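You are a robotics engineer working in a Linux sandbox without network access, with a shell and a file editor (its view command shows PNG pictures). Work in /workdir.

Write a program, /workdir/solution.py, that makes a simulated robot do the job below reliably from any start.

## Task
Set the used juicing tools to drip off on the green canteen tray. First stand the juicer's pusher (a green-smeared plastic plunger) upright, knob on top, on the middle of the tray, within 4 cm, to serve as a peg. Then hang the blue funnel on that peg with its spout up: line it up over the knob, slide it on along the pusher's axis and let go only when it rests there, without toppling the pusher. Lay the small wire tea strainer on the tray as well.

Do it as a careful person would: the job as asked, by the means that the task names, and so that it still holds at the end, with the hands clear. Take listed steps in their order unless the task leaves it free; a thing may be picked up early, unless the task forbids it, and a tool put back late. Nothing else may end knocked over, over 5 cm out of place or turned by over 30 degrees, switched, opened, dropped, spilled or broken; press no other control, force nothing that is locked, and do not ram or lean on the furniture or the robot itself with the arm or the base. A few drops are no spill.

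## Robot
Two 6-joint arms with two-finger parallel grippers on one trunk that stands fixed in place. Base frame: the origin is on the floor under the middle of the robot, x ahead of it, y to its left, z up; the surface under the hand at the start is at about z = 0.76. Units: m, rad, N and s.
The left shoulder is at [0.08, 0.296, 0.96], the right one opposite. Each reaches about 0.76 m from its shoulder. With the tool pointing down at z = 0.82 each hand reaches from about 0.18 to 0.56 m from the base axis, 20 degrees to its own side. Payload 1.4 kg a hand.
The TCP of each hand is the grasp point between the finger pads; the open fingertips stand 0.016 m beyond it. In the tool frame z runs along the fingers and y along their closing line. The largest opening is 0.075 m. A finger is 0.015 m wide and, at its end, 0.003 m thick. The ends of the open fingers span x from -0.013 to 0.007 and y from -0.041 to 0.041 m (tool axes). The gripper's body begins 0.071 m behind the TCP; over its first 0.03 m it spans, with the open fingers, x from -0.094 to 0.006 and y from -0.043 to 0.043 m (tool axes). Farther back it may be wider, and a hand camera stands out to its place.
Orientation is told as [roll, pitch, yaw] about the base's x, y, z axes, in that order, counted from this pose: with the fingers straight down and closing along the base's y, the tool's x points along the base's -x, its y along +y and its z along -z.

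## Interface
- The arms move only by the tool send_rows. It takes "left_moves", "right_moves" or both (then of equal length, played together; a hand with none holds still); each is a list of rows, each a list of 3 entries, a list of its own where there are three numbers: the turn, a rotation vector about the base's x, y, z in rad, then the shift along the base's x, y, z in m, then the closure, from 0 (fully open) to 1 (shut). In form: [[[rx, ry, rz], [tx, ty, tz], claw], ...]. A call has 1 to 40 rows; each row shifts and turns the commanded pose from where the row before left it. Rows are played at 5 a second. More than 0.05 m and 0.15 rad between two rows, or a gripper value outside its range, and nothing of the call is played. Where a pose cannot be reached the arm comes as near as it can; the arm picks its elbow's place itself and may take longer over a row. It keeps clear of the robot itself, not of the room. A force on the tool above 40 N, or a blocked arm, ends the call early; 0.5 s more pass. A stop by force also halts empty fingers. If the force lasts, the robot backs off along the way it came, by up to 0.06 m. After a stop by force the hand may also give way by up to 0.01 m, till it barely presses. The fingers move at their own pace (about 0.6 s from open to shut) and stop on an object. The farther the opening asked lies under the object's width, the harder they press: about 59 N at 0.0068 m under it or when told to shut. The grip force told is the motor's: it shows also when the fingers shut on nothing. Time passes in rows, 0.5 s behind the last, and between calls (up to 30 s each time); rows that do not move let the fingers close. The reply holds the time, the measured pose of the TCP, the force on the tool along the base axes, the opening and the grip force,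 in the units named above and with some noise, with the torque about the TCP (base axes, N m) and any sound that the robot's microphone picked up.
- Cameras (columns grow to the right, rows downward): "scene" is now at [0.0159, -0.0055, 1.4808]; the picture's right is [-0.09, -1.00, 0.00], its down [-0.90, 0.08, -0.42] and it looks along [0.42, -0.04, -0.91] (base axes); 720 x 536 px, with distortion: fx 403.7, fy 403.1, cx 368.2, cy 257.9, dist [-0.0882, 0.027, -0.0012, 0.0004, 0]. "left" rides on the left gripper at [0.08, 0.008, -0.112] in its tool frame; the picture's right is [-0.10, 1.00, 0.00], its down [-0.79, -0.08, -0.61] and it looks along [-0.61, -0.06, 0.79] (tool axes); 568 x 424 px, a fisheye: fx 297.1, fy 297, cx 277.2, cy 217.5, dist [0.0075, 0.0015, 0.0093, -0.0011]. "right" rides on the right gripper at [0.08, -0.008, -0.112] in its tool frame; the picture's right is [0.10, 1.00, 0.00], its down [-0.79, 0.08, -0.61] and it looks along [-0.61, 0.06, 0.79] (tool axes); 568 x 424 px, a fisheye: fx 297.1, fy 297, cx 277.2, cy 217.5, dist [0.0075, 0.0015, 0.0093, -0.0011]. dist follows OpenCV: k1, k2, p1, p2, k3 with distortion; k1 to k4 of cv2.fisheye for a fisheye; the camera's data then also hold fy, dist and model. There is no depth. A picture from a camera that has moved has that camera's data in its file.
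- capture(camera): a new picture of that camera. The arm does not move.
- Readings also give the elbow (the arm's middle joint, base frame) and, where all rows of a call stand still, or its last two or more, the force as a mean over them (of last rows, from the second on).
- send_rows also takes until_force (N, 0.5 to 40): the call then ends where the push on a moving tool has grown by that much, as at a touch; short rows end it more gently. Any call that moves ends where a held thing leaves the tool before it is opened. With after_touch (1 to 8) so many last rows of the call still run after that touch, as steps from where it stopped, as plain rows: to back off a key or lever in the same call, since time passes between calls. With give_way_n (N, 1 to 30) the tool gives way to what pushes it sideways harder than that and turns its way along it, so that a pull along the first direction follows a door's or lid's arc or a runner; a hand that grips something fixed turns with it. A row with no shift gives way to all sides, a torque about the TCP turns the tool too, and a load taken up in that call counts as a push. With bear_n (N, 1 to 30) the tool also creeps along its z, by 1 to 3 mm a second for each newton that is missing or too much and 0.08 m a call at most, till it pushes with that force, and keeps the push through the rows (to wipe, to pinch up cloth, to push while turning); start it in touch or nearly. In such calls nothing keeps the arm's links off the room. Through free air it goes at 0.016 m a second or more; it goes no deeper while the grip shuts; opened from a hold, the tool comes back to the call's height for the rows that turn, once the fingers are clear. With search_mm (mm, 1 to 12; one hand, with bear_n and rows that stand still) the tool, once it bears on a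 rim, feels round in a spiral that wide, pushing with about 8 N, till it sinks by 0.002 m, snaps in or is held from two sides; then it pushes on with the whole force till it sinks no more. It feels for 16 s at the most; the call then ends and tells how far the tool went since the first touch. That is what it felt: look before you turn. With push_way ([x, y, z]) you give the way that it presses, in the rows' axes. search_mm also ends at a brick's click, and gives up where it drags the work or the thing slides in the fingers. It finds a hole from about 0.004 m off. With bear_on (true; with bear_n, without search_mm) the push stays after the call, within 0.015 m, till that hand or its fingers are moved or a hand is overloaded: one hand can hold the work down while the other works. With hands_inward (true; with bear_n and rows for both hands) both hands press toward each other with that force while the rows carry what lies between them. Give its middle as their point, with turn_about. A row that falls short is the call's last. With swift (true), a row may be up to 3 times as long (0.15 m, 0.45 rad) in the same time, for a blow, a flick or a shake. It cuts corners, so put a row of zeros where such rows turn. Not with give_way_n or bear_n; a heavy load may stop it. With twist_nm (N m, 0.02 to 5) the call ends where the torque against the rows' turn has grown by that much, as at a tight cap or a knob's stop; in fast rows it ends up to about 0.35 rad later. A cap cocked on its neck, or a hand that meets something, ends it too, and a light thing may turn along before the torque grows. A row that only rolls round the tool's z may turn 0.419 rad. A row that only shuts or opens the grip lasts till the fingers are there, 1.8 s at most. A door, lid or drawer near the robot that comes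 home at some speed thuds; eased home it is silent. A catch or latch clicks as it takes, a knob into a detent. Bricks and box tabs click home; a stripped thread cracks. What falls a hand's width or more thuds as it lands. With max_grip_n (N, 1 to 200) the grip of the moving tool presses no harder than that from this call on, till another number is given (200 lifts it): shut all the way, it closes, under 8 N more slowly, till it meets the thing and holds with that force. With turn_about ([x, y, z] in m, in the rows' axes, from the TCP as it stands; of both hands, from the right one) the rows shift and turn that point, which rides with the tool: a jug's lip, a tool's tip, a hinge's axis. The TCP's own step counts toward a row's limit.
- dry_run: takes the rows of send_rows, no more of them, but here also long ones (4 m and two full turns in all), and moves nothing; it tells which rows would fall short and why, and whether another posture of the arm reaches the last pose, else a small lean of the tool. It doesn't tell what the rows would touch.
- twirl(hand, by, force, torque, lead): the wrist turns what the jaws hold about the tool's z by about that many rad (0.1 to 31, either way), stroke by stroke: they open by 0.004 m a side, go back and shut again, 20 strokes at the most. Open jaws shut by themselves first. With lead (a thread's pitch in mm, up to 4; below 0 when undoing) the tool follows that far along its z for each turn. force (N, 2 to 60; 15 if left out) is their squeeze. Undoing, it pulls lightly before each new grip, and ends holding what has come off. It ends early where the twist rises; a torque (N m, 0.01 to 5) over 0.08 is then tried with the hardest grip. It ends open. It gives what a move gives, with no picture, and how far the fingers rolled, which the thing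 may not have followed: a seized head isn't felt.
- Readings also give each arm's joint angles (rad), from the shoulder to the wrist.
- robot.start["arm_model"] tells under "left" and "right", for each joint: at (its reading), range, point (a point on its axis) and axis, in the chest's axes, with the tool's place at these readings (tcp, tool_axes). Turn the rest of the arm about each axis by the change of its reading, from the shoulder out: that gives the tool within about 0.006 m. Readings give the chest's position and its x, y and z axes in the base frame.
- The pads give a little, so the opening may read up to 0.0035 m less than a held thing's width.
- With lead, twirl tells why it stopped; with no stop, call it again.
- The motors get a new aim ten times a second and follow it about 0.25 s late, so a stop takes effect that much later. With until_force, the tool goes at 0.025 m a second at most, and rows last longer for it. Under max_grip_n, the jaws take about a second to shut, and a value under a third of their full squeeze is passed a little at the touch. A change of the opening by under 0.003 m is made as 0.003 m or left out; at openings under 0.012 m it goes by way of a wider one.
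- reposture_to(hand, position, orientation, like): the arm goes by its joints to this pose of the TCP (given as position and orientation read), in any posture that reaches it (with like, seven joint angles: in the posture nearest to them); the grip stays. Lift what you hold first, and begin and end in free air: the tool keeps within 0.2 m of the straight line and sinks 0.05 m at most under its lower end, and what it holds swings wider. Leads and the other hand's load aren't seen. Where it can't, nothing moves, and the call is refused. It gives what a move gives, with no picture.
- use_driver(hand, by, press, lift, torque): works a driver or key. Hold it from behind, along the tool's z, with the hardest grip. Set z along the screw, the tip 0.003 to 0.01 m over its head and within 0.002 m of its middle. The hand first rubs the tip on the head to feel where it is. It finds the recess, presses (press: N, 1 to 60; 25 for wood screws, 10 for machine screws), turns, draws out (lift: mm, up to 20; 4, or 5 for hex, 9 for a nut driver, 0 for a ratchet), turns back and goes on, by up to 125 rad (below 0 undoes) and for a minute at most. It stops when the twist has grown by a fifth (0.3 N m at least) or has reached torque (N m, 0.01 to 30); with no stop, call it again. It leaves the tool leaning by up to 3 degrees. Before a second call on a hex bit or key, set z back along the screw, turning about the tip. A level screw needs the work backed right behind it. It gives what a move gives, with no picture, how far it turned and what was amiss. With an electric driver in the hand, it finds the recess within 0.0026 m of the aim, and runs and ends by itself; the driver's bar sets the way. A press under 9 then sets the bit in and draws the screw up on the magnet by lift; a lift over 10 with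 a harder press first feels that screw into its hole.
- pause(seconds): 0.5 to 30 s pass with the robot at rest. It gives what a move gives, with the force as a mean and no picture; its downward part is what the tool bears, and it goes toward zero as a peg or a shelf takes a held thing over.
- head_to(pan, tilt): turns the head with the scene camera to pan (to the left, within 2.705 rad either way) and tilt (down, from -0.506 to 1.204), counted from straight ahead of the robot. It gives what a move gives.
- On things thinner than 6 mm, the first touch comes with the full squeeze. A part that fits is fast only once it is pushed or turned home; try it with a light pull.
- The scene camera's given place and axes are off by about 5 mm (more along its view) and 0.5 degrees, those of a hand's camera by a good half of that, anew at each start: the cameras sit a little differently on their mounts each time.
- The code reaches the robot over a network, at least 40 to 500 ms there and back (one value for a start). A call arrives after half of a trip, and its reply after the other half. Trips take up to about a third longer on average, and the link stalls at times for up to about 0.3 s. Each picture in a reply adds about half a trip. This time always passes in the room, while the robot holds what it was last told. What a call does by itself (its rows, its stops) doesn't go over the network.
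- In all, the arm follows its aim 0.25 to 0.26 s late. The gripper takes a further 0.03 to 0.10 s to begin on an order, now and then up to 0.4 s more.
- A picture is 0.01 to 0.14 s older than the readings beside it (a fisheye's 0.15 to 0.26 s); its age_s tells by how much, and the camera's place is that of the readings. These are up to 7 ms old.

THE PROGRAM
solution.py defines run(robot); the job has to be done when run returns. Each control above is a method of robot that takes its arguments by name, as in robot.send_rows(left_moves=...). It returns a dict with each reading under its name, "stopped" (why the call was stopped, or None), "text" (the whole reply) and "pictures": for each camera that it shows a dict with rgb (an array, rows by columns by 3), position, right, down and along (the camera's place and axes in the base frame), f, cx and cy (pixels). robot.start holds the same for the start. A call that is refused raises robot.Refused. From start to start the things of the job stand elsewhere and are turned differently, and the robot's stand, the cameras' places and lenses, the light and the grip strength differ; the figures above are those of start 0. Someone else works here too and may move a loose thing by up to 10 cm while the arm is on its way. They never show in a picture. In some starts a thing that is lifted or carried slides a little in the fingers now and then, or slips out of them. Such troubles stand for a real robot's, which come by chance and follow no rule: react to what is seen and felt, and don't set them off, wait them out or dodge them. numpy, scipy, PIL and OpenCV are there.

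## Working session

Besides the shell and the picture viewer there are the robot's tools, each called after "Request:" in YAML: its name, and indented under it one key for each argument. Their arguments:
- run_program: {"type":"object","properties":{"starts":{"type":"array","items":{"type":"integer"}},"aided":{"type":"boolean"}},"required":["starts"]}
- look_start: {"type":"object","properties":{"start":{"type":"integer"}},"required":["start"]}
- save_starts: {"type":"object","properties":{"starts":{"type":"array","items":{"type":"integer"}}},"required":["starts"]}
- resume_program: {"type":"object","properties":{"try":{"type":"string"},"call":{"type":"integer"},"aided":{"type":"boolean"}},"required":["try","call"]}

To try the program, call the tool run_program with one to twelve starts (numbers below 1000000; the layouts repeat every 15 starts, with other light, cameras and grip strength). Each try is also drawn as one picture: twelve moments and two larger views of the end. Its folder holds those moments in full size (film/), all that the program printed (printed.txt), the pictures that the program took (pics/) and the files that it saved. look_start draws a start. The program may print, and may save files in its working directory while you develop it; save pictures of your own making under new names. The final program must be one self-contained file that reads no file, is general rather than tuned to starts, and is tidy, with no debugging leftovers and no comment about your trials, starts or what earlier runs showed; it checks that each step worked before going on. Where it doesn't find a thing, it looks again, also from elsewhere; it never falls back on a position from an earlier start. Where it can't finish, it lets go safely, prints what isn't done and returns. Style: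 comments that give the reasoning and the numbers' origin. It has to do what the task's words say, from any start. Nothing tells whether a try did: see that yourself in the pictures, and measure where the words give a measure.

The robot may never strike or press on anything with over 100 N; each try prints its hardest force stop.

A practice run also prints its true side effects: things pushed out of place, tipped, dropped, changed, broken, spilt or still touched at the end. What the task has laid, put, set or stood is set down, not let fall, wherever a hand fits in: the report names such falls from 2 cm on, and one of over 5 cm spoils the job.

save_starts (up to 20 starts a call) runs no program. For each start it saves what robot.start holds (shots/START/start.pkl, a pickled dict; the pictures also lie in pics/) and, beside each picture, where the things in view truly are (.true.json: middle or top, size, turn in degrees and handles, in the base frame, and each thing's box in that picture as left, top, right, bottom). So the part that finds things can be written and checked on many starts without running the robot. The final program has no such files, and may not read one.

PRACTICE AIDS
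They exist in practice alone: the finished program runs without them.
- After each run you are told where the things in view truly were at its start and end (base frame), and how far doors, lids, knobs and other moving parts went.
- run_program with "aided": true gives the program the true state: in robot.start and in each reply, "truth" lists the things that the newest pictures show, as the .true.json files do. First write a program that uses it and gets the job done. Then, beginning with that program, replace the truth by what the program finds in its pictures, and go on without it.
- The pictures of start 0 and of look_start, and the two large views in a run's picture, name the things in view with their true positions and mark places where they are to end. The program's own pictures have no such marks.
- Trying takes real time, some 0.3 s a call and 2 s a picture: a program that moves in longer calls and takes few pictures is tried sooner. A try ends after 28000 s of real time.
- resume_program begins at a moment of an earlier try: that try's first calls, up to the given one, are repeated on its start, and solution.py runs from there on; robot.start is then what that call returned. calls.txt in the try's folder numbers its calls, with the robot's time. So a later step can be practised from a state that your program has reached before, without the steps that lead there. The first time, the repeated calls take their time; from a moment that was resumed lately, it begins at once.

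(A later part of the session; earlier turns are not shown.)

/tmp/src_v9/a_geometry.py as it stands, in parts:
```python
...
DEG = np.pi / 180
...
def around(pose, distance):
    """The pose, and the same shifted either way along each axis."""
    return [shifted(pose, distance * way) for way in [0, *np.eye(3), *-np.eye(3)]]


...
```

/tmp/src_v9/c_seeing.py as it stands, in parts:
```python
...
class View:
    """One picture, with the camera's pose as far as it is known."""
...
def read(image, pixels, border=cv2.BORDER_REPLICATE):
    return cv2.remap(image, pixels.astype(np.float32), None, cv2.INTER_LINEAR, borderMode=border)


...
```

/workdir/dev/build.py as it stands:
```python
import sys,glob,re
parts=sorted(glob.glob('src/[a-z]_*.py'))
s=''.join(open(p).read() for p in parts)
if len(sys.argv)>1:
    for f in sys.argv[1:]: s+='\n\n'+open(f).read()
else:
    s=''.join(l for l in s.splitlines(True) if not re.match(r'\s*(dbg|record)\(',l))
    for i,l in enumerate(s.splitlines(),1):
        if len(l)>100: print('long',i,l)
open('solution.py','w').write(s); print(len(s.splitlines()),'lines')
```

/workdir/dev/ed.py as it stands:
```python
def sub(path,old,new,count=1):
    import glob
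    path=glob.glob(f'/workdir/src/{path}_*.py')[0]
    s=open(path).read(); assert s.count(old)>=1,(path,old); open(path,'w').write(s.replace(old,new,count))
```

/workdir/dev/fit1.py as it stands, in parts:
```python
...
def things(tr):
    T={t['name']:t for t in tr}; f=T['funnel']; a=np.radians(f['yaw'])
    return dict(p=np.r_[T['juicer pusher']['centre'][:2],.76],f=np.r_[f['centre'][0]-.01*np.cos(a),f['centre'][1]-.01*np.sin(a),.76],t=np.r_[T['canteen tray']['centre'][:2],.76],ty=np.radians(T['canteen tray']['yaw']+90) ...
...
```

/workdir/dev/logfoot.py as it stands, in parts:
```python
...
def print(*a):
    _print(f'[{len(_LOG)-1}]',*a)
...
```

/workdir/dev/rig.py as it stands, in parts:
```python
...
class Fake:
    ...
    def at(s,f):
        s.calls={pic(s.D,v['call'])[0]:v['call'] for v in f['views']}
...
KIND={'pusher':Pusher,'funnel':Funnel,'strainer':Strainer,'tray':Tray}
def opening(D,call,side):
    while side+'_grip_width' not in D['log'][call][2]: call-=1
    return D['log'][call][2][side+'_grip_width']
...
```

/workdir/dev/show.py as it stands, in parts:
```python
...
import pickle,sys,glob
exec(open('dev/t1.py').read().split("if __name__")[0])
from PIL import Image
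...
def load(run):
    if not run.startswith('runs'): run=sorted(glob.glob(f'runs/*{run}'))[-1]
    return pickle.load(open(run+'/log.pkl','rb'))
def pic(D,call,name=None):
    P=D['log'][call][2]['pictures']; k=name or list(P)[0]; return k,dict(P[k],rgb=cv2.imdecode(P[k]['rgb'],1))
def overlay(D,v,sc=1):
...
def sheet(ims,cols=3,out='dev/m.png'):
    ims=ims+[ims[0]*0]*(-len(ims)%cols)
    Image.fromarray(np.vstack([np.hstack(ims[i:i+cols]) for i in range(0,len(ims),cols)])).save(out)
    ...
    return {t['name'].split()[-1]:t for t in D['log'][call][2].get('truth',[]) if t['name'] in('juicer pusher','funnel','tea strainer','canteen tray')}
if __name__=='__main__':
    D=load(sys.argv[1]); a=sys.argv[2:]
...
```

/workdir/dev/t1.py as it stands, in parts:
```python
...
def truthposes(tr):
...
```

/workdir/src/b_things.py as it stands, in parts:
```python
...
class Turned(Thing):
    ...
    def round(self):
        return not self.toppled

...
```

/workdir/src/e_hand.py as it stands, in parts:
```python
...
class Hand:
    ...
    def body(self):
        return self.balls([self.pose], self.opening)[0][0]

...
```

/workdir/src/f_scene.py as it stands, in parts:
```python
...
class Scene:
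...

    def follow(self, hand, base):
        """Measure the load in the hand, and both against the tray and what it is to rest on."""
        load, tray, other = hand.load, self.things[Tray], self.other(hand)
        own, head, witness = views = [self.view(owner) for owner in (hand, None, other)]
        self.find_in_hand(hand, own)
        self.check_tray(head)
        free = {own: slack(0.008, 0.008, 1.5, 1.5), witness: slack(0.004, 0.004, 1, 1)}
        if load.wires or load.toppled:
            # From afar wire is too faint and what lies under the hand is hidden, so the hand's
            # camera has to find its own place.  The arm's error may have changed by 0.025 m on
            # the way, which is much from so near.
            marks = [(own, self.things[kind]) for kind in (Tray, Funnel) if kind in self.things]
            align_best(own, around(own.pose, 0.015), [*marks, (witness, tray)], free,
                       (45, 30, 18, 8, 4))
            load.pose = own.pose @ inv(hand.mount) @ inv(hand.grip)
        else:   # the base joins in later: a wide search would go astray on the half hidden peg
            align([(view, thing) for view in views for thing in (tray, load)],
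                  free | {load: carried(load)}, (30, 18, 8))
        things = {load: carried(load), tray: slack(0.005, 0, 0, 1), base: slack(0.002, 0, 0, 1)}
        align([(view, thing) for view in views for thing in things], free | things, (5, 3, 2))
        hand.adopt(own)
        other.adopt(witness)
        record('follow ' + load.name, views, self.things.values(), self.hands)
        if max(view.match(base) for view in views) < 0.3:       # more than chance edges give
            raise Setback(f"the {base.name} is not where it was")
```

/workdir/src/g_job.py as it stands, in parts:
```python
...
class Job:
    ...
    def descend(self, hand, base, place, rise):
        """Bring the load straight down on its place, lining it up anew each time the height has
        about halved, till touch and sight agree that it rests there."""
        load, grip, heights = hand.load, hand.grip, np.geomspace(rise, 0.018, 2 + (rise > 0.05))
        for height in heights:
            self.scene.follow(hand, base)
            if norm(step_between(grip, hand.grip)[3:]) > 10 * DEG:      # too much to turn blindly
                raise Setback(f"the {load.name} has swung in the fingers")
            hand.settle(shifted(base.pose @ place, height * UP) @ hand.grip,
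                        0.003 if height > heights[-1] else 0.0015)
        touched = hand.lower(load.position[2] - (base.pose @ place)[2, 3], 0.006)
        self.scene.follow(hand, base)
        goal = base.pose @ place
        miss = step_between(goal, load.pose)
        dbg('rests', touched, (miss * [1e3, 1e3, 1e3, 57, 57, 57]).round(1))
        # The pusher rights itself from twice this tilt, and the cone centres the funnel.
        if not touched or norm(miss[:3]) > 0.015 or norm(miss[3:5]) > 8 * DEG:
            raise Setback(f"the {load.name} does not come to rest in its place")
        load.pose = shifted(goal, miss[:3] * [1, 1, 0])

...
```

```bash
cd /workdir; python3 - <<'E'
import pickle,glob
for run in sorted(glob.glob('runs/027_*/log.pkl')):
    D=pickle.load(open(run,'rb'))
    print(run.split('/')[1],[(c,t[6:50]) for c,t in D['ev'] if t.startswith('again')])
E
python3 dev/show.py 027_start107 ev 130 400 | grep -E "place|rests|lowered|follow|plan" | cut -c1-170
```

```text
027_start105 []
027_start106 [(164, 'the strainer has slid in the fingers')]
027_start107 [(187, 'the strainer does not come to rest in its pl'), (230, 'the strainer does not come to rest in its pl'), (278, 'the strainer does not come to rest in its pl'), (324, 'the strainer does not come to rest in its pl')]
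027_start108 []
027_start109 []
027_start110 []
027_start111 []
027_start112 []
137 place 0.023 [-0.075  0.135  0.004  0.     0.     0.   ]
158 FIT22 follow strainer t[1, 1, 0] f[5, 2, 4] p[1, 2, 0] s[0, 1, 3] sup t0.8 f0.1 p0.93 s0.63 | t1.0 f0.8 p0.55 s0.52 | t0.96 f0.59 p0.86 s0.81
163 FIT23 follow strainer t[1, 1, 0] f[5, 2, 4] p[1, 2, 0] s[3, 1, 0] sup t0.8 f0.17 p0.68 s0.7 | t0.99 f0.8 p0.6 s0.8 | t0.97 f0.49 p0.98 s0.6
170 FIT24 follow strainer t[1, 1, 0] f[5, 2, 4] p[1, 2, 0] s[2, 0, 2] sup t1.0 f0.13 p0.34 s0.65 | t0.98 f0.8 p0.6 s0.78 | t0.97 f0.66 p0.86 s0.84
183 lowered -1.0 after 10 p[0.493, -0.149, 0.837]0 f[0.501, -0.154, 0.914]3
187 FIT25 follow strainer t[1, 1, 0] f[5, 2, 4] p[1, 2, 0] s[16, 6, -3] sup t0.94 p0.13 s0.66 | t0.95 f0.82 p0.65 s0.28 | t0.96 f0.73 p1.0 s0.5
187 rests True [16.2  2.4 -4.7 -0.3 -0.8 -0. ]
187 again the strainer does not come to rest in its place
189 place 0.02 [-0.075  0.135  0.004  0.     0.     0.   ]
196 FIT26 follow strainer t[1, 1, 0] f[5, 2, 4] p[1, 2, 0] s[2, 0, 0] sup t0.78 f0.24 p0.74 s0.65 | t0.99 f0.81 p0.57 s0.68 | t0.97 f0.53 p0.95 s0.81
201 FIT27 follow strainer t[1, 1, 0] f[5, 2, 4] p[1, 2, 0] s[4, 0, -1] sup t0.79 f0.2 p0.56 s0.64 | t0.99 f0.8 p0.62 s0.8 | t0.95 f0.52 p0.93 s0.57
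206 FIT28 follow strainer t[1, 1, 0] f[5, 2, 4] p[1, 2, 0] s[3, -1, -1] sup t0.92 f0.06 p0.8 s0.6 | t0.99 f0.79 p0.6 s0.8 | t0.98 f0.47 p0.95 s0.67
226 lowered -2.3 after 14 p[0.493, -0.149, 0.837]0 f[0.501, -0.154, 0.914]3
230 FIT29 follow strainer t[1, 1, 0] f[5, 2, 4] p[1, 2, 0] s[20, 6, -6] sup t0.92 f0.08 p0.19 s0.65 | t0.93 f0.82 p0.52 s0.18 | t0.98 f0.59 p0.98 s0.54
230 rests True [21.3  3.1 -8.6 -0.9 -1.3 -0.2]
230 again the strainer does not come to rest in its place
232 place 0.023 [-0.075  0.12   0.004  0.     0.     0.262]
241 FIT30 follow strainer t[1, 1, 0] f[5, 2, 4] p[1, 2, 0] s[4, 1, -1] sup t0.67 f0.25 p0.28 s0.63 | t0.99 f0.77 p0.62 s0.88 | t0.97 f0.46 p0.88 s0.79
249 FIT31 follow strainer t[1, 1, 0] f[5, 2, 4] p[1, 2, 0] s[2, 0, -2] sup t0.82 f0.31 p0.91 s0.67 | t0.99 f0.8 p0.52 s0.75 | t0.98 f0.38 p0.93 s0.75
256 FIT32 follow strainer t[1, 1, 0] f[5, 2, 4] p[1, 2, 0] s[3, 0, -2] sup t0.91 f0.2 p0.91 s0.62 | t0.99 f0.78 p0.62 s0.7 | t0.98 f0.39 p0.84 s0.7
274 lowered -4.5 after 12 p[0.493, -0.149, 0.837]0 f[0.501, -0.154, 0.914]3
278 FIT33 follow strainer t[1, 1, 0] f[5, 2, 4] p[1, 2, 0] s[17, -9, 0] sup t0.96 f0.02 p0.08 s0.77 | t0.95 f0.78 p0.62 s0.38 | t0.99 f0.47 p0.84 s0.21
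278 rests True [ 14.5 -10.2  -1.    1.4   0.9   3.7]
278 again the strainer does not come to rest in its place
280 place 0.024 [-0.075  0.12   0.004  0.     0.     0.262]
287 FIT34 follow strainer t[1, 1, 0] f[5, 2, 4] p[1, 2, 0] s[3, 0, -2] sup t0.85 f0.25 p0.79 s0.59 | t0.99 f0.8 p0.6 s0.8 | t0.98 f0.36 p0.72 s0.76
292 FIT35 follow strainer t[1, 1, 0] f[5, 2, 4] p[1, 2, 0] s[2, 1, -2] sup t0.84 f0.28 p0.95 s0.65 | t0.98 f0.8 p0.52 s0.68 | t0.97 f0.27 p0.67 s0.75
300 FIT36 follow strainer t[1, 1, 0] f[5, 2, 4] p[1, 2, 0] s[4, 0, -3] sup t1.0 f0.39 p0.22 s0.65 | t0.99 f0.77 p0.6 s0.68 | t0.99 f0.33 p0.77 s0.75
320 lowered -5.1 after 14 p[0.493, -0.149, 0.837]0 f[0.501, -0.154, 0.914]3
324 FIT37 follow strainer t[1, 1, 0] f[5, 2, 4] p[1, 2, 0] s[16, -7, 0] sup t0.97 f0.29 p0.12 s0.78 | t0.96 f0.79 p0.52 s0.32 | t0.99 f0.45 p0.93 s0.26
324 rests True [14.7 -9.2 -1.3  0.4  1.1  2.7]
324 again the strainer does not come to rest in its place
392 lowered -1.1 after 45 p[0.493, -0.149, 0.837]0 f[0.501, -0.154, 0.914]3
```

```bash
cd /workdir; python3 - <<'E'
import sys; sys.argv=['x']
exec(open('dev/show.py').read().split("if __name__=='__main__'")[0].replace('split("if __name__")','split("if __name"+"__")'))
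D=load('027_start107')
sheet([overlay(D,D['fits'][i]['views'][0]) for i in (24,25)],cols=2)
E
ls dev; cat dev/rig.py | head -60
```

```text
build.py
c.png
cast.py
cast2.py
cover.py
crop.py
e1.py
e2.py
ed.py
edge.py
explore_head.py
fit1.py
fit2.py
fit3.py
fit4.py
fit5.py
fz.py
hist.py
l.png
lag.py
late.py
lib.py
logfoot.py
low.py
m.png
m0.png
m1.png
m2.png
m2.py
m3.png
mont.py
reach.py
rej.py
replay.py
res91.py
rig.py
rp1.py
show.py
slip.py
summ.py
support.py
t1.py
t10.py
t12.py
t13.py
t14.py
t15.py
t16.py
t17.py
t18.py
t19.py
t2.py
t20.py
t21.py
t22.py
t23.py
t24.py
t25.py
t26.py
t3.py
t4.py
t5.py
t6.py
t7.py
t8.py
t9.py
trk.py
vis.py
z1.py
z2.py
z3.py
"""offline rig: rebuilds views of recorded fits"""
import pickle,sys,glob,time
exec(open('dev/show.py').read().split("if __name__=='__main__':\n    D=load")[0])
for f in sorted(glob.glob('src/[d-z]_*.py')): exec(open(f).read())
def dbg(*a): pass
def record(*a): pass
class Fake:
    def __init__(s,D):
        s.D=D; s.start=dict(D['log'][0][2]); s.start['pictures']={k:pic(D,0,k)[1] for k in s.start['pictures']}; s.calls={}
    def at(s,f):
        s.calls={pic(s.D,v['call'])[0]:v['call'] for v in f['views']}
    def capture(s,camera):
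        return dict(pictures={camera:pic(s.D,s.calls[camera])[1]})
KIND={'pusher':Pusher,'funnel':Funnel,'strainer':Strainer,'tray':Tray}
def opening(D,call,side):
    while side+'_grip_width' not in D['log'][call][2]: call-=1
    return D['log'][call][2][side+'_grip_width']
def views_of(D,f):
    """views with recorded poses and masks, and the things"""
    job=Job(Fake(D)); job.robot.at(f); job.things.update({KIND[n]:KIND[n](p) for n,p in f['things'].items()}); out={}
    for h in job.hands:
        pose,h.reading,h.aim=f['hands'][h.side]; h.error=inv(h.reading)@pose; h.opening=opening(D,f['call'],h.side)
    for v in f['views']:
        k,p=pic(D,v['call']); V=View(p); V.pose=v['pose']; V.call=v['call']
        out[k]=job.scene.prepare(V,next((h for h in job.hands if h.side==k),None))
    return job,out
```

View /workdir/dev/m.png

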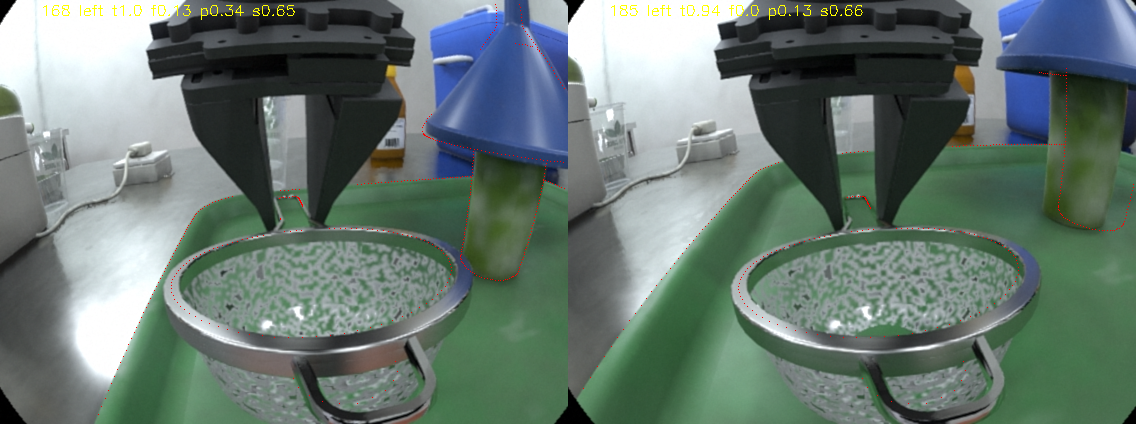

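```bash
cd /workdir; cat > dev/t27.py <<'E'
"""replay the follow fits of wire / toppled loads with variants"""
exec(open('dev/rig.py').read())
import inspect,textwrap
src=open('src/f_scene.py').read(); body=textwrap.dedent(src[src.index('    def follow('):])
def variant(pusher,narrow):
    b=body.replace('def follow(self, hand, base)','def follow(self, hand, base, first)')
    if pusher: b=b.replace('for kind in (Tray, Funnel) if kind in self.things]','for kind in self.things if self.things[kind] is not load and kind is not Strainer]')
    if narrow: b=b.replace('around(own.pose, 0.015)','around(own.pose, 0.015) if first else [own.pose]').replace('(45, 30, 18, 8, 4)','(45, 30, 18, 8, 4)[0 if first else 2:]')
    ns={}; exec(b,globals(),ns); return ns['follow']
V={'now':variant(0,0),'pusher':variant(1,0),'narrow':variant(0,1),'both':variant(1,1)}
runs=[r for r in sorted(glob.glob('runs/0*_start*')) if r[5:8] in ('010','011','012','026','027')][int(sys.argv[1])::2]
out=[]
for run in runs:
    try: D=load(run)
    except Exception: continue
    F=D['fits']; idx=[i for i,f in enumerate(F) if f['tag']=='follow strainer']
    chains=[]
    for i in idx:
        routed=any(t.startswith('route') and F[i-1]['call']<=c<F[i]['call'] for c,t in D['ev'])
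        if routed or not chains or chains[-1][-1]!=i-1: chains.append([i])
        else: chains[-1].append(i)
    for ch in chains[:2]:
        row={}
        for name,fn in V.items():
            job=Job(Fake(D)); prev=F[ch[0]-1]; f0=F[ch[0]]
            job.things.update({KIND[n]:KIND[n](p) for n,p in prev['things'].items()})
            side=pic(D,f0['views'][0]['call'])[0]; hand=next(h for h in job.hands if h.side==side)
            for h in job.hands:
                pose,rd,_=prev['hands'][h.side]; h.error=inv(rd)@pose
                v=next(v for v in f0['views'] if pic(D,v['call'])[0]==h.side); h.mount=inv(f0['hands'][h.side][0])@v['pose']
            hv=f0['views'][1]; job.scene.head_error=inv(View(pic(D,hv['call'])[1]).stated)@hv['pose']
            hand.load=job.things[Strainer]; hand.grip=inv(f0['things']['strainer'])@f0['hands'][side][0]; hand.width=.017
            errs=[]
            for i in ch:
                f=F[i]; job.robot.at(f)
                for h in job.hands: h.reading=f['hands'][h.side][1]; h.opening=opening(D,f['call'],h.side)
                T=truthposes(D['log'][f['call']][2].get('truth',[])) or {}
                for v in f['views']: T={**truthposes(D['log'][v['call']][2].get('truth',[])),**T}
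                try: fn(job.scene,hand,job.things[Tray],i==ch[0])
                except Setback as e: errs.append([99]*3); continue
                if 'strainer' in T and 'tray' in T:
                    errs.append(1e3*((hand.load.position-T['strainer'][:3,3])-(job.things[Tray].position-T['tray'][:3,3])*[1,1,0]))
            row[name]=np.array(errs)
        out.append((run,ch,row))
pickle.dump(out,open(f'/tmp/t27_{sys.argv[1]}.pkl','wb'))
E
export OMP_NUM_THREADS=1 OPENBLAS_NUM_THREADS=1; (python3 dev/t27.py 0 & python3 dev/t27.py 1; wait) 2>&1 | tail; cat > dev/t27s.py <<'E'
import pickle,numpy as np
O=pickle.load(open('/tmp/t27_0.pkl','rb'))+pickle.load(open('/tmp/t27_1.pkl','rb'))
print(len(O))
for n in O[0][2]:
    for lab,sel in (('first',slice(0,1)),('mid',slice(1,3)),('last',slice(3,4))):
        E=np.concatenate([r[n][sel] for _,_,r in O if len(r[n])]); d=np.linalg.norm(E,axis=1)
        print(n,lab,len(d),'median',np.median(d).round(1),'p90',np.percentile(d,90).round(1),'>10:',(d>10).sum(),'>15:',(d>15).sum(),'setback',(d>150).sum(),'|z|>6',(abs(E[:,2])>6).sum())
E
python3 dev/t27s.py
```

```text
Still running in the background as job /tmp/bash_jobs.1000/f2d2b92886fc (pid 11004).
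```

```bash
cat /tmp/bash_jobs.1000/f2d2b92886fc/stdout /tmp/bash_jobs.1000/f2d2b92886fc/stderr
```

```text
39
now first 39 median 5.2 p90 15.0 >10: 7 >15: 4 setback 2 |z|>6 16
now mid 76 median 3.4 p90 6.6 >10: 1 >15: 1 setback 0 |z|>6 4
now last 38 median 3.9 p90 8.8 >10: 4 >15: 2 setback 0 |z|>6 2
pusher first 39 median 5.2 p90 11.9 >10: 7 >15: 4 setback 2 |z|>6 15
pusher mid 76 median 3.3 p90 6.6 >10: 2 >15: 2 setback 0 |z|>6 4
pusher last 38 median 3.8 p90 7.1 >10: 3 >15: 1 setback 0 |z|>6 4
narrow first 39 median 5.2 p90 15.0 >10: 7 >15: 4 setback 2 |z|>6 16
narrow mid 76 median 3.4 p90 6.7 >10: 2 >15: 2 setback 0 |z|>6 5
narrow last 38 median 3.8 p90 7.8 >10: 3 >15: 1 setback 0 |z|>6 3
both first 39 median 5.2 p90 11.9 >10: 7 >15: 4 setback 2 |z|>6 15
both mid 76 median 3.4 p90 6.6 >10: 2 >15: 2 setback 0 |z|>6 3
both last 38 median 3.8 p90 7.3 >10: 2 >15: 1 setback 0 |z|>6 3
```

```bash
cd /workdir; python3 - <<'E'
import pickle,numpy as np
O=pickle.load(open('/tmp/t27_0.pkl','rb'))+pickle.load(open('/tmp/t27_1.pkl','rb'))
for run,ch,r in O:
    d={n:np.linalg.norm(e,axis=1).round().astype(int).tolist() for n,e in r.items() if len(e)}
    if d and max(max(v) for v in d.values())>10: print(run[5:],ch[0],d, r['both'][np.argmax(d['both'])].round())
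E
```

```text
010_start51 64 {'now': [11, 7, 6, 5], 'pusher': [11, 7, 6, 5], 'narrow': [11, 7, 6, 5], 'both': [11, 7, 5, 5]} [6. 0. 9.]
011_start57 72 {'now': [171, 0, 1, 2], 'pusher': [171, 0, 1, 2], 'narrow': [171, 0, 1, 2], 'both': [171, 0, 1, 2]} [99. 99. 99.]
012_start71 27 {'now': [7, 5, 8, 11], 'pusher': [7, 6, 8, 11], 'narrow': [7, 5, 8, 11], 'both': [7, 6, 8, 11]} [ 8. -1.  8.]
027_start107 22 {'now': [3, 2, 3, 16], 'pusher': [4, 2, 3, 2], 'narrow': [3, 2, 2, 2], 'both': [4, 2, 2, 2]} [-1. -1.  3.]
027_start107 26 {'now': [1, 3, 3, 20], 'pusher': [1, 3, 3, 4], 'narrow': [1, 3, 3, 4], 'both': [1, 3, 3, 4]} [ 3. -1. -2.]
010_start50 40 {'now': [32, 25, 2, 3], 'pusher': [5, 4, 2, 4], 'narrow': [32, 25, 25, 30], 'both': [5, 4, 5, 5]} [ 4. -2. -1.]
010_start52 41 {'now': [44], 'pusher': [44], 'narrow': [44], 'both': [44]} [24.  9. 36.]
010_start52 47 {'now': [4, 5, 5, 4], 'pusher': [16, 24, 40, 22], 'narrow': [4, 5, 5, 6], 'both': [16, 24, 22, 25]} [22. 13. -0.]
011_start60 51 {'now': [171, 3, 3, 6], 'pusher': [171, 3, 3, 6], 'narrow': [171, 3, 3, 6], 'both': [171, 6, 3, 6]} [99. 99. 99.]
```

```bash
cd /workdir; python3 dev/show.py 010_start52 ev | grep -E "^[0-9]+ FIT(41|4[6-9]) " | cut -c1-200;  python3 dev/show.py 011_start57 ev | grep -B2 -A2 -E "FIT72 " | cut -c1-200; python3 dev/show.py 011_start60 ev | grep -B2 -A2 -E "FIT51 " | cut -c1-200; python3 - <<'E'
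import sys; sys.argv=['x']
exec(open('dev/rig.py').read())
D=load('010_start52')
sheet([overlay(D,D['fits'][i]['views'][0]) for i in (47,49)],cols=2)
E
```

```text
248 FIT41 follow strainer t[-7, 2, 0] p[2, -7, 0] f[-5, -1, 4] s[17, 10, 36] sup t0.99 p0.05 f0.46 s1.0 | t1.0 p0.12 f0.94 s1.0 | t0.93 p0.48 f0.91 s0.63
280 FIT46 watch strainer p[1, -13, 0] f[-3, -2, 4] s[-6, 1, 5] sup t0.85 s0.5
294 FIT47 follow strainer t[-7, 2, 0] p[1, -13, 0] f[-3, -2, 4] s[-4, -1, 2] sup t0.91 f0.62 s0.67 | t1.0 p0.1 f0.86 s0.62 | t0.95 p0.59 f0.89 s0.58
298 FIT48 follow strainer t[-7, 2, 0] p[1, -13, 0] f[-3, -2, 4] s[-4, -1, 2] sup t0.9 f0.44 s0.64 | t1.0 p0.1 f0.88 s0.65 | t0.96 p0.61 f0.71 s0.54
303 FIT49 follow strainer t[-7, 2, 0] p[1, -13, 0] f[-3, -2, 4] s[-3, -2, 0] sup t0.97 p0.28 f0.45 s0.8 | t1.0 p0.1 f0.82 s0.5 | t0.95 p0.45 f0.3 s0.68
459 place 0.031 [0.03  0.135 0.004 0.    0.    2.88 ]
459 route [[0.431, 0.021, 0.859], [0.465, -0.049, 0.859], [0.465, -0.049, 0.859]] 0.03 0.03
463 FIT72 follow strainer t[20, -8, 0] p[24, -14, 0] f[22, -13, 2] s[21, -6, 1] sup t0.93 p0.34 f0.13 s0.9 | t0.22 p0.28 f0.24 s0.3 | t0.98 p0.32 f0.29 s0.65
463 in hand 0.81 width 0.0169 slid [ 0.  0. -0.] [-1.  0.  0.]
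470 FIT73 follow strainer t[21, -5, 0] p[24, -14, 0] f[22, -13, 2] s[16, -5, 0] sup t0.94 p0.36 f0.14 s0.91 | t0.19 p0.22 f0.2 s0.35 | t0.97 p0.2 f0.15 s0.64
310 place 0.016 [ 0.015  0.135  0.004 -0.    -0.    -2.88 ]
310 route [[0.349, 0.064, 0.867], [0.337, 0.01, 0.862], [0.337, -0.04, 0.862]] 0.03 0.03
314 FIT51 follow strainer t[39, -17, 0] p[38, -18, 0] f[34, -20, 5] s[12, -6, 4] sup t0.91 p0.35 f0.19 s0.98 | t0.08 f0.03 s0.02 | t0.58 p0.28 f0.07 s0.6
314 in hand 0.86 width 0.0167 slid [1. 3. 0.] [-1.  0. -3.]
319 FIT52 follow strainer t[38, -17, 0] p[38, -18, 0] f[34, -20, 5] s[21, -10, 0] sup t0.97 p0.3 f0.15 s1.0 | t0.09 p0.2 f0.07 | t0.68 p0.22 f0.05 s0.65
```

View /workdir/dev/m.png

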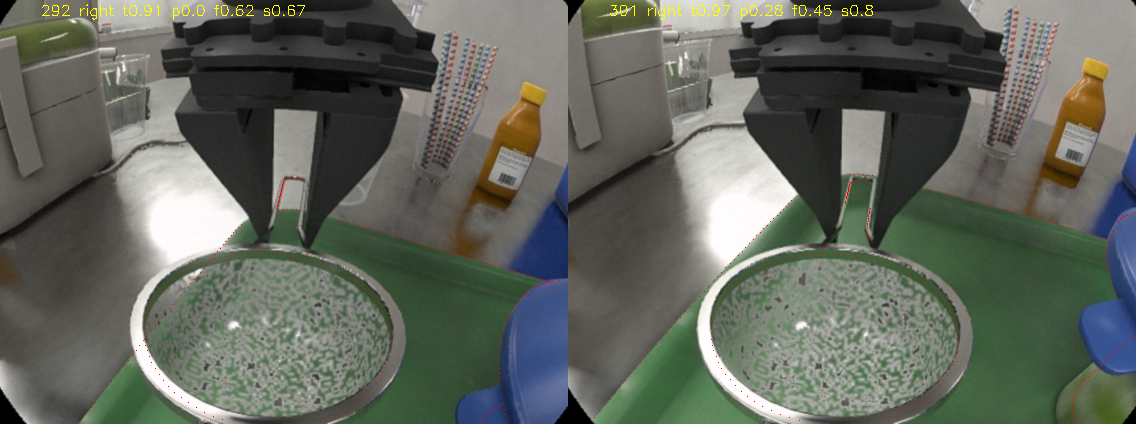

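```bash
cd /workdir; python3 - <<'E'
import sys; sys.argv=['x']
exec(open('dev/rig.py').read())
for grp in (('008','009'),('010',),('011','012'),('026','027')):
    P,Fu=[],[]
    for run in [r for r in sorted(glob.glob('runs/0*_start*')) if r[5:8] in grp]:
        try: D=load(run)
        except Exception: continue
        for f in D['fits']:
            th=f['things']
            if f['tag']=='survey' and 'funnel' in th and 'pusher' in th and th['funnel'][2,3]>.84 and th['funnel'][2,2]>.9:
                T={}
                for v in f['views']: T.update(truthposes(D['log'][v['call']][2].get('truth',[])))
                if all(k in T for k in ('tray','pusher','funnel')):
                    e=lambda n:(th[n]-T[n])[:2,3]
                    P.append(1e3*norm(e('pusher')-e('tray'))); Fu.append(1e3*norm(e('funnel')-e('tray')))
    _=np.array
    print(grp,len(P),'pusher',np.percentile(P,[50,90,100]).round(),(_(P)>7).sum(),'funnel',np.percentile(Fu,[50,90,100]).round(),(_(Fu)>7).sum())
E
```

```text
('008', '009') 24 pusher [2. 5. 7.] 0 funnel [4. 5. 6.] 0
('010',) 16 pusher [ 2. 10. 17.] 3 funnel [4. 6. 6.] 0
('011', '012') 26 pusher [ 4.  6. 12.] 2 funnel [4. 5. 6.] 0
('026', '027') 13 pusher [3. 5. 6.] 0 funnel [4. 5. 6.] 0
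```

```bash
cd /workdir; python3 - <<'E'
exec(open('/workdir/dev/ed.py').read())
sub('g','''        # The pusher rights itself from twice this tilt, and the cone centres the funnel.
        if not touched or norm(miss[:3]) > 0.015 or norm(miss[3:5]) > 8 * DEG:
''','''        # The height tells most: on the tray's rim, or off the peg's axis, the load rests too high.
        # The pusher rights itself from twice this tilt.
        if not touched or abs(miss[2]) > 0.012 or norm(miss[:2]) > 0.03 or norm(miss[3:5]) > 8 * DEG:
''')
E
python3 - <<'E'
import pickle,glob,re,numpy as np
R=[]
for run in sorted(glob.glob('/workdir/runs/0*_start*/log.pkl')):
    if run.split('/')[-2][:3] not in ('010','011','012','026','027'): continue
    D=pickle.load(open(run,'rb'))
    for c,t in D['ev']:
        if t.startswith('rests True'):
            m=np.array(re.findall(r'-?\d+\.\d*',t),float); tag=[f['tag'] for f in D['fits'] if f['call']==c][-1]
            R.append((tag[7:],m))
for k in ('pusher','funnel','strainer'):
    z=np.sort([m[2] for t,m in R if t==k]); print(k,len(z),z[:4],z[-5:])
E
python3 dev/build.py
```

```text
pusher 48 [-3.9 -3.3 -3.1 -3.1] [ 1.   1.1  3.6  4.  18.2]
funnel 44 [-4.2 -3.7 -3.6 -3.5] [ 1.6  4.2  5.6 10.4 15.1]
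strainer 41 [-8.6 -4.7 -4.5 -3.8] [3.3 3.8 3.8 4.2 5.9]
long 1423         if not touched or abs(miss[2]) > 0.012 or norm(miss[:2]) > 0.03 or norm(miss[3:5]) > 8 * DEG:
1549 lines
```

```bash
cd /workdir; python3 - <<'E'
exec(open('/workdir/dev/ed.py').read())
sub('g','''        # The height tells most: on the tray's rim, or off the peg's axis, the load rests too high.
        # The pusher rights itself from twice this tilt.
        if not touched or abs(miss[2]) > 0.012 or norm(miss[:2]) > 0.03 or norm(miss[3:5]) > 8 * DEG:
''','''        # The height tells most: on the tray's rim, or off the peg's axis, the load rests too high.
        # The pusher rights itself from twice this tilt.
        aside, height, tilt = norm(miss[:2]), abs(miss[2]), norm(miss[3:5])
        if not touched or aside > 0.03 or height > 0.012 or tilt > 8 * DEG:
''')
E
python3 dev/build.py; python3 -m pyflakes solution.py 2>&1 | head; grep -nE "dbg|record\(|truth|start [0-9]|trial|pickle|open\(" solution.py; cp solution.py /tmp/solution_028.py; rm -rf /tmp/src_v10; cp -r src /tmp/src_v10
```

```text
1550 lines
python3.13: No module named pyflakes
```

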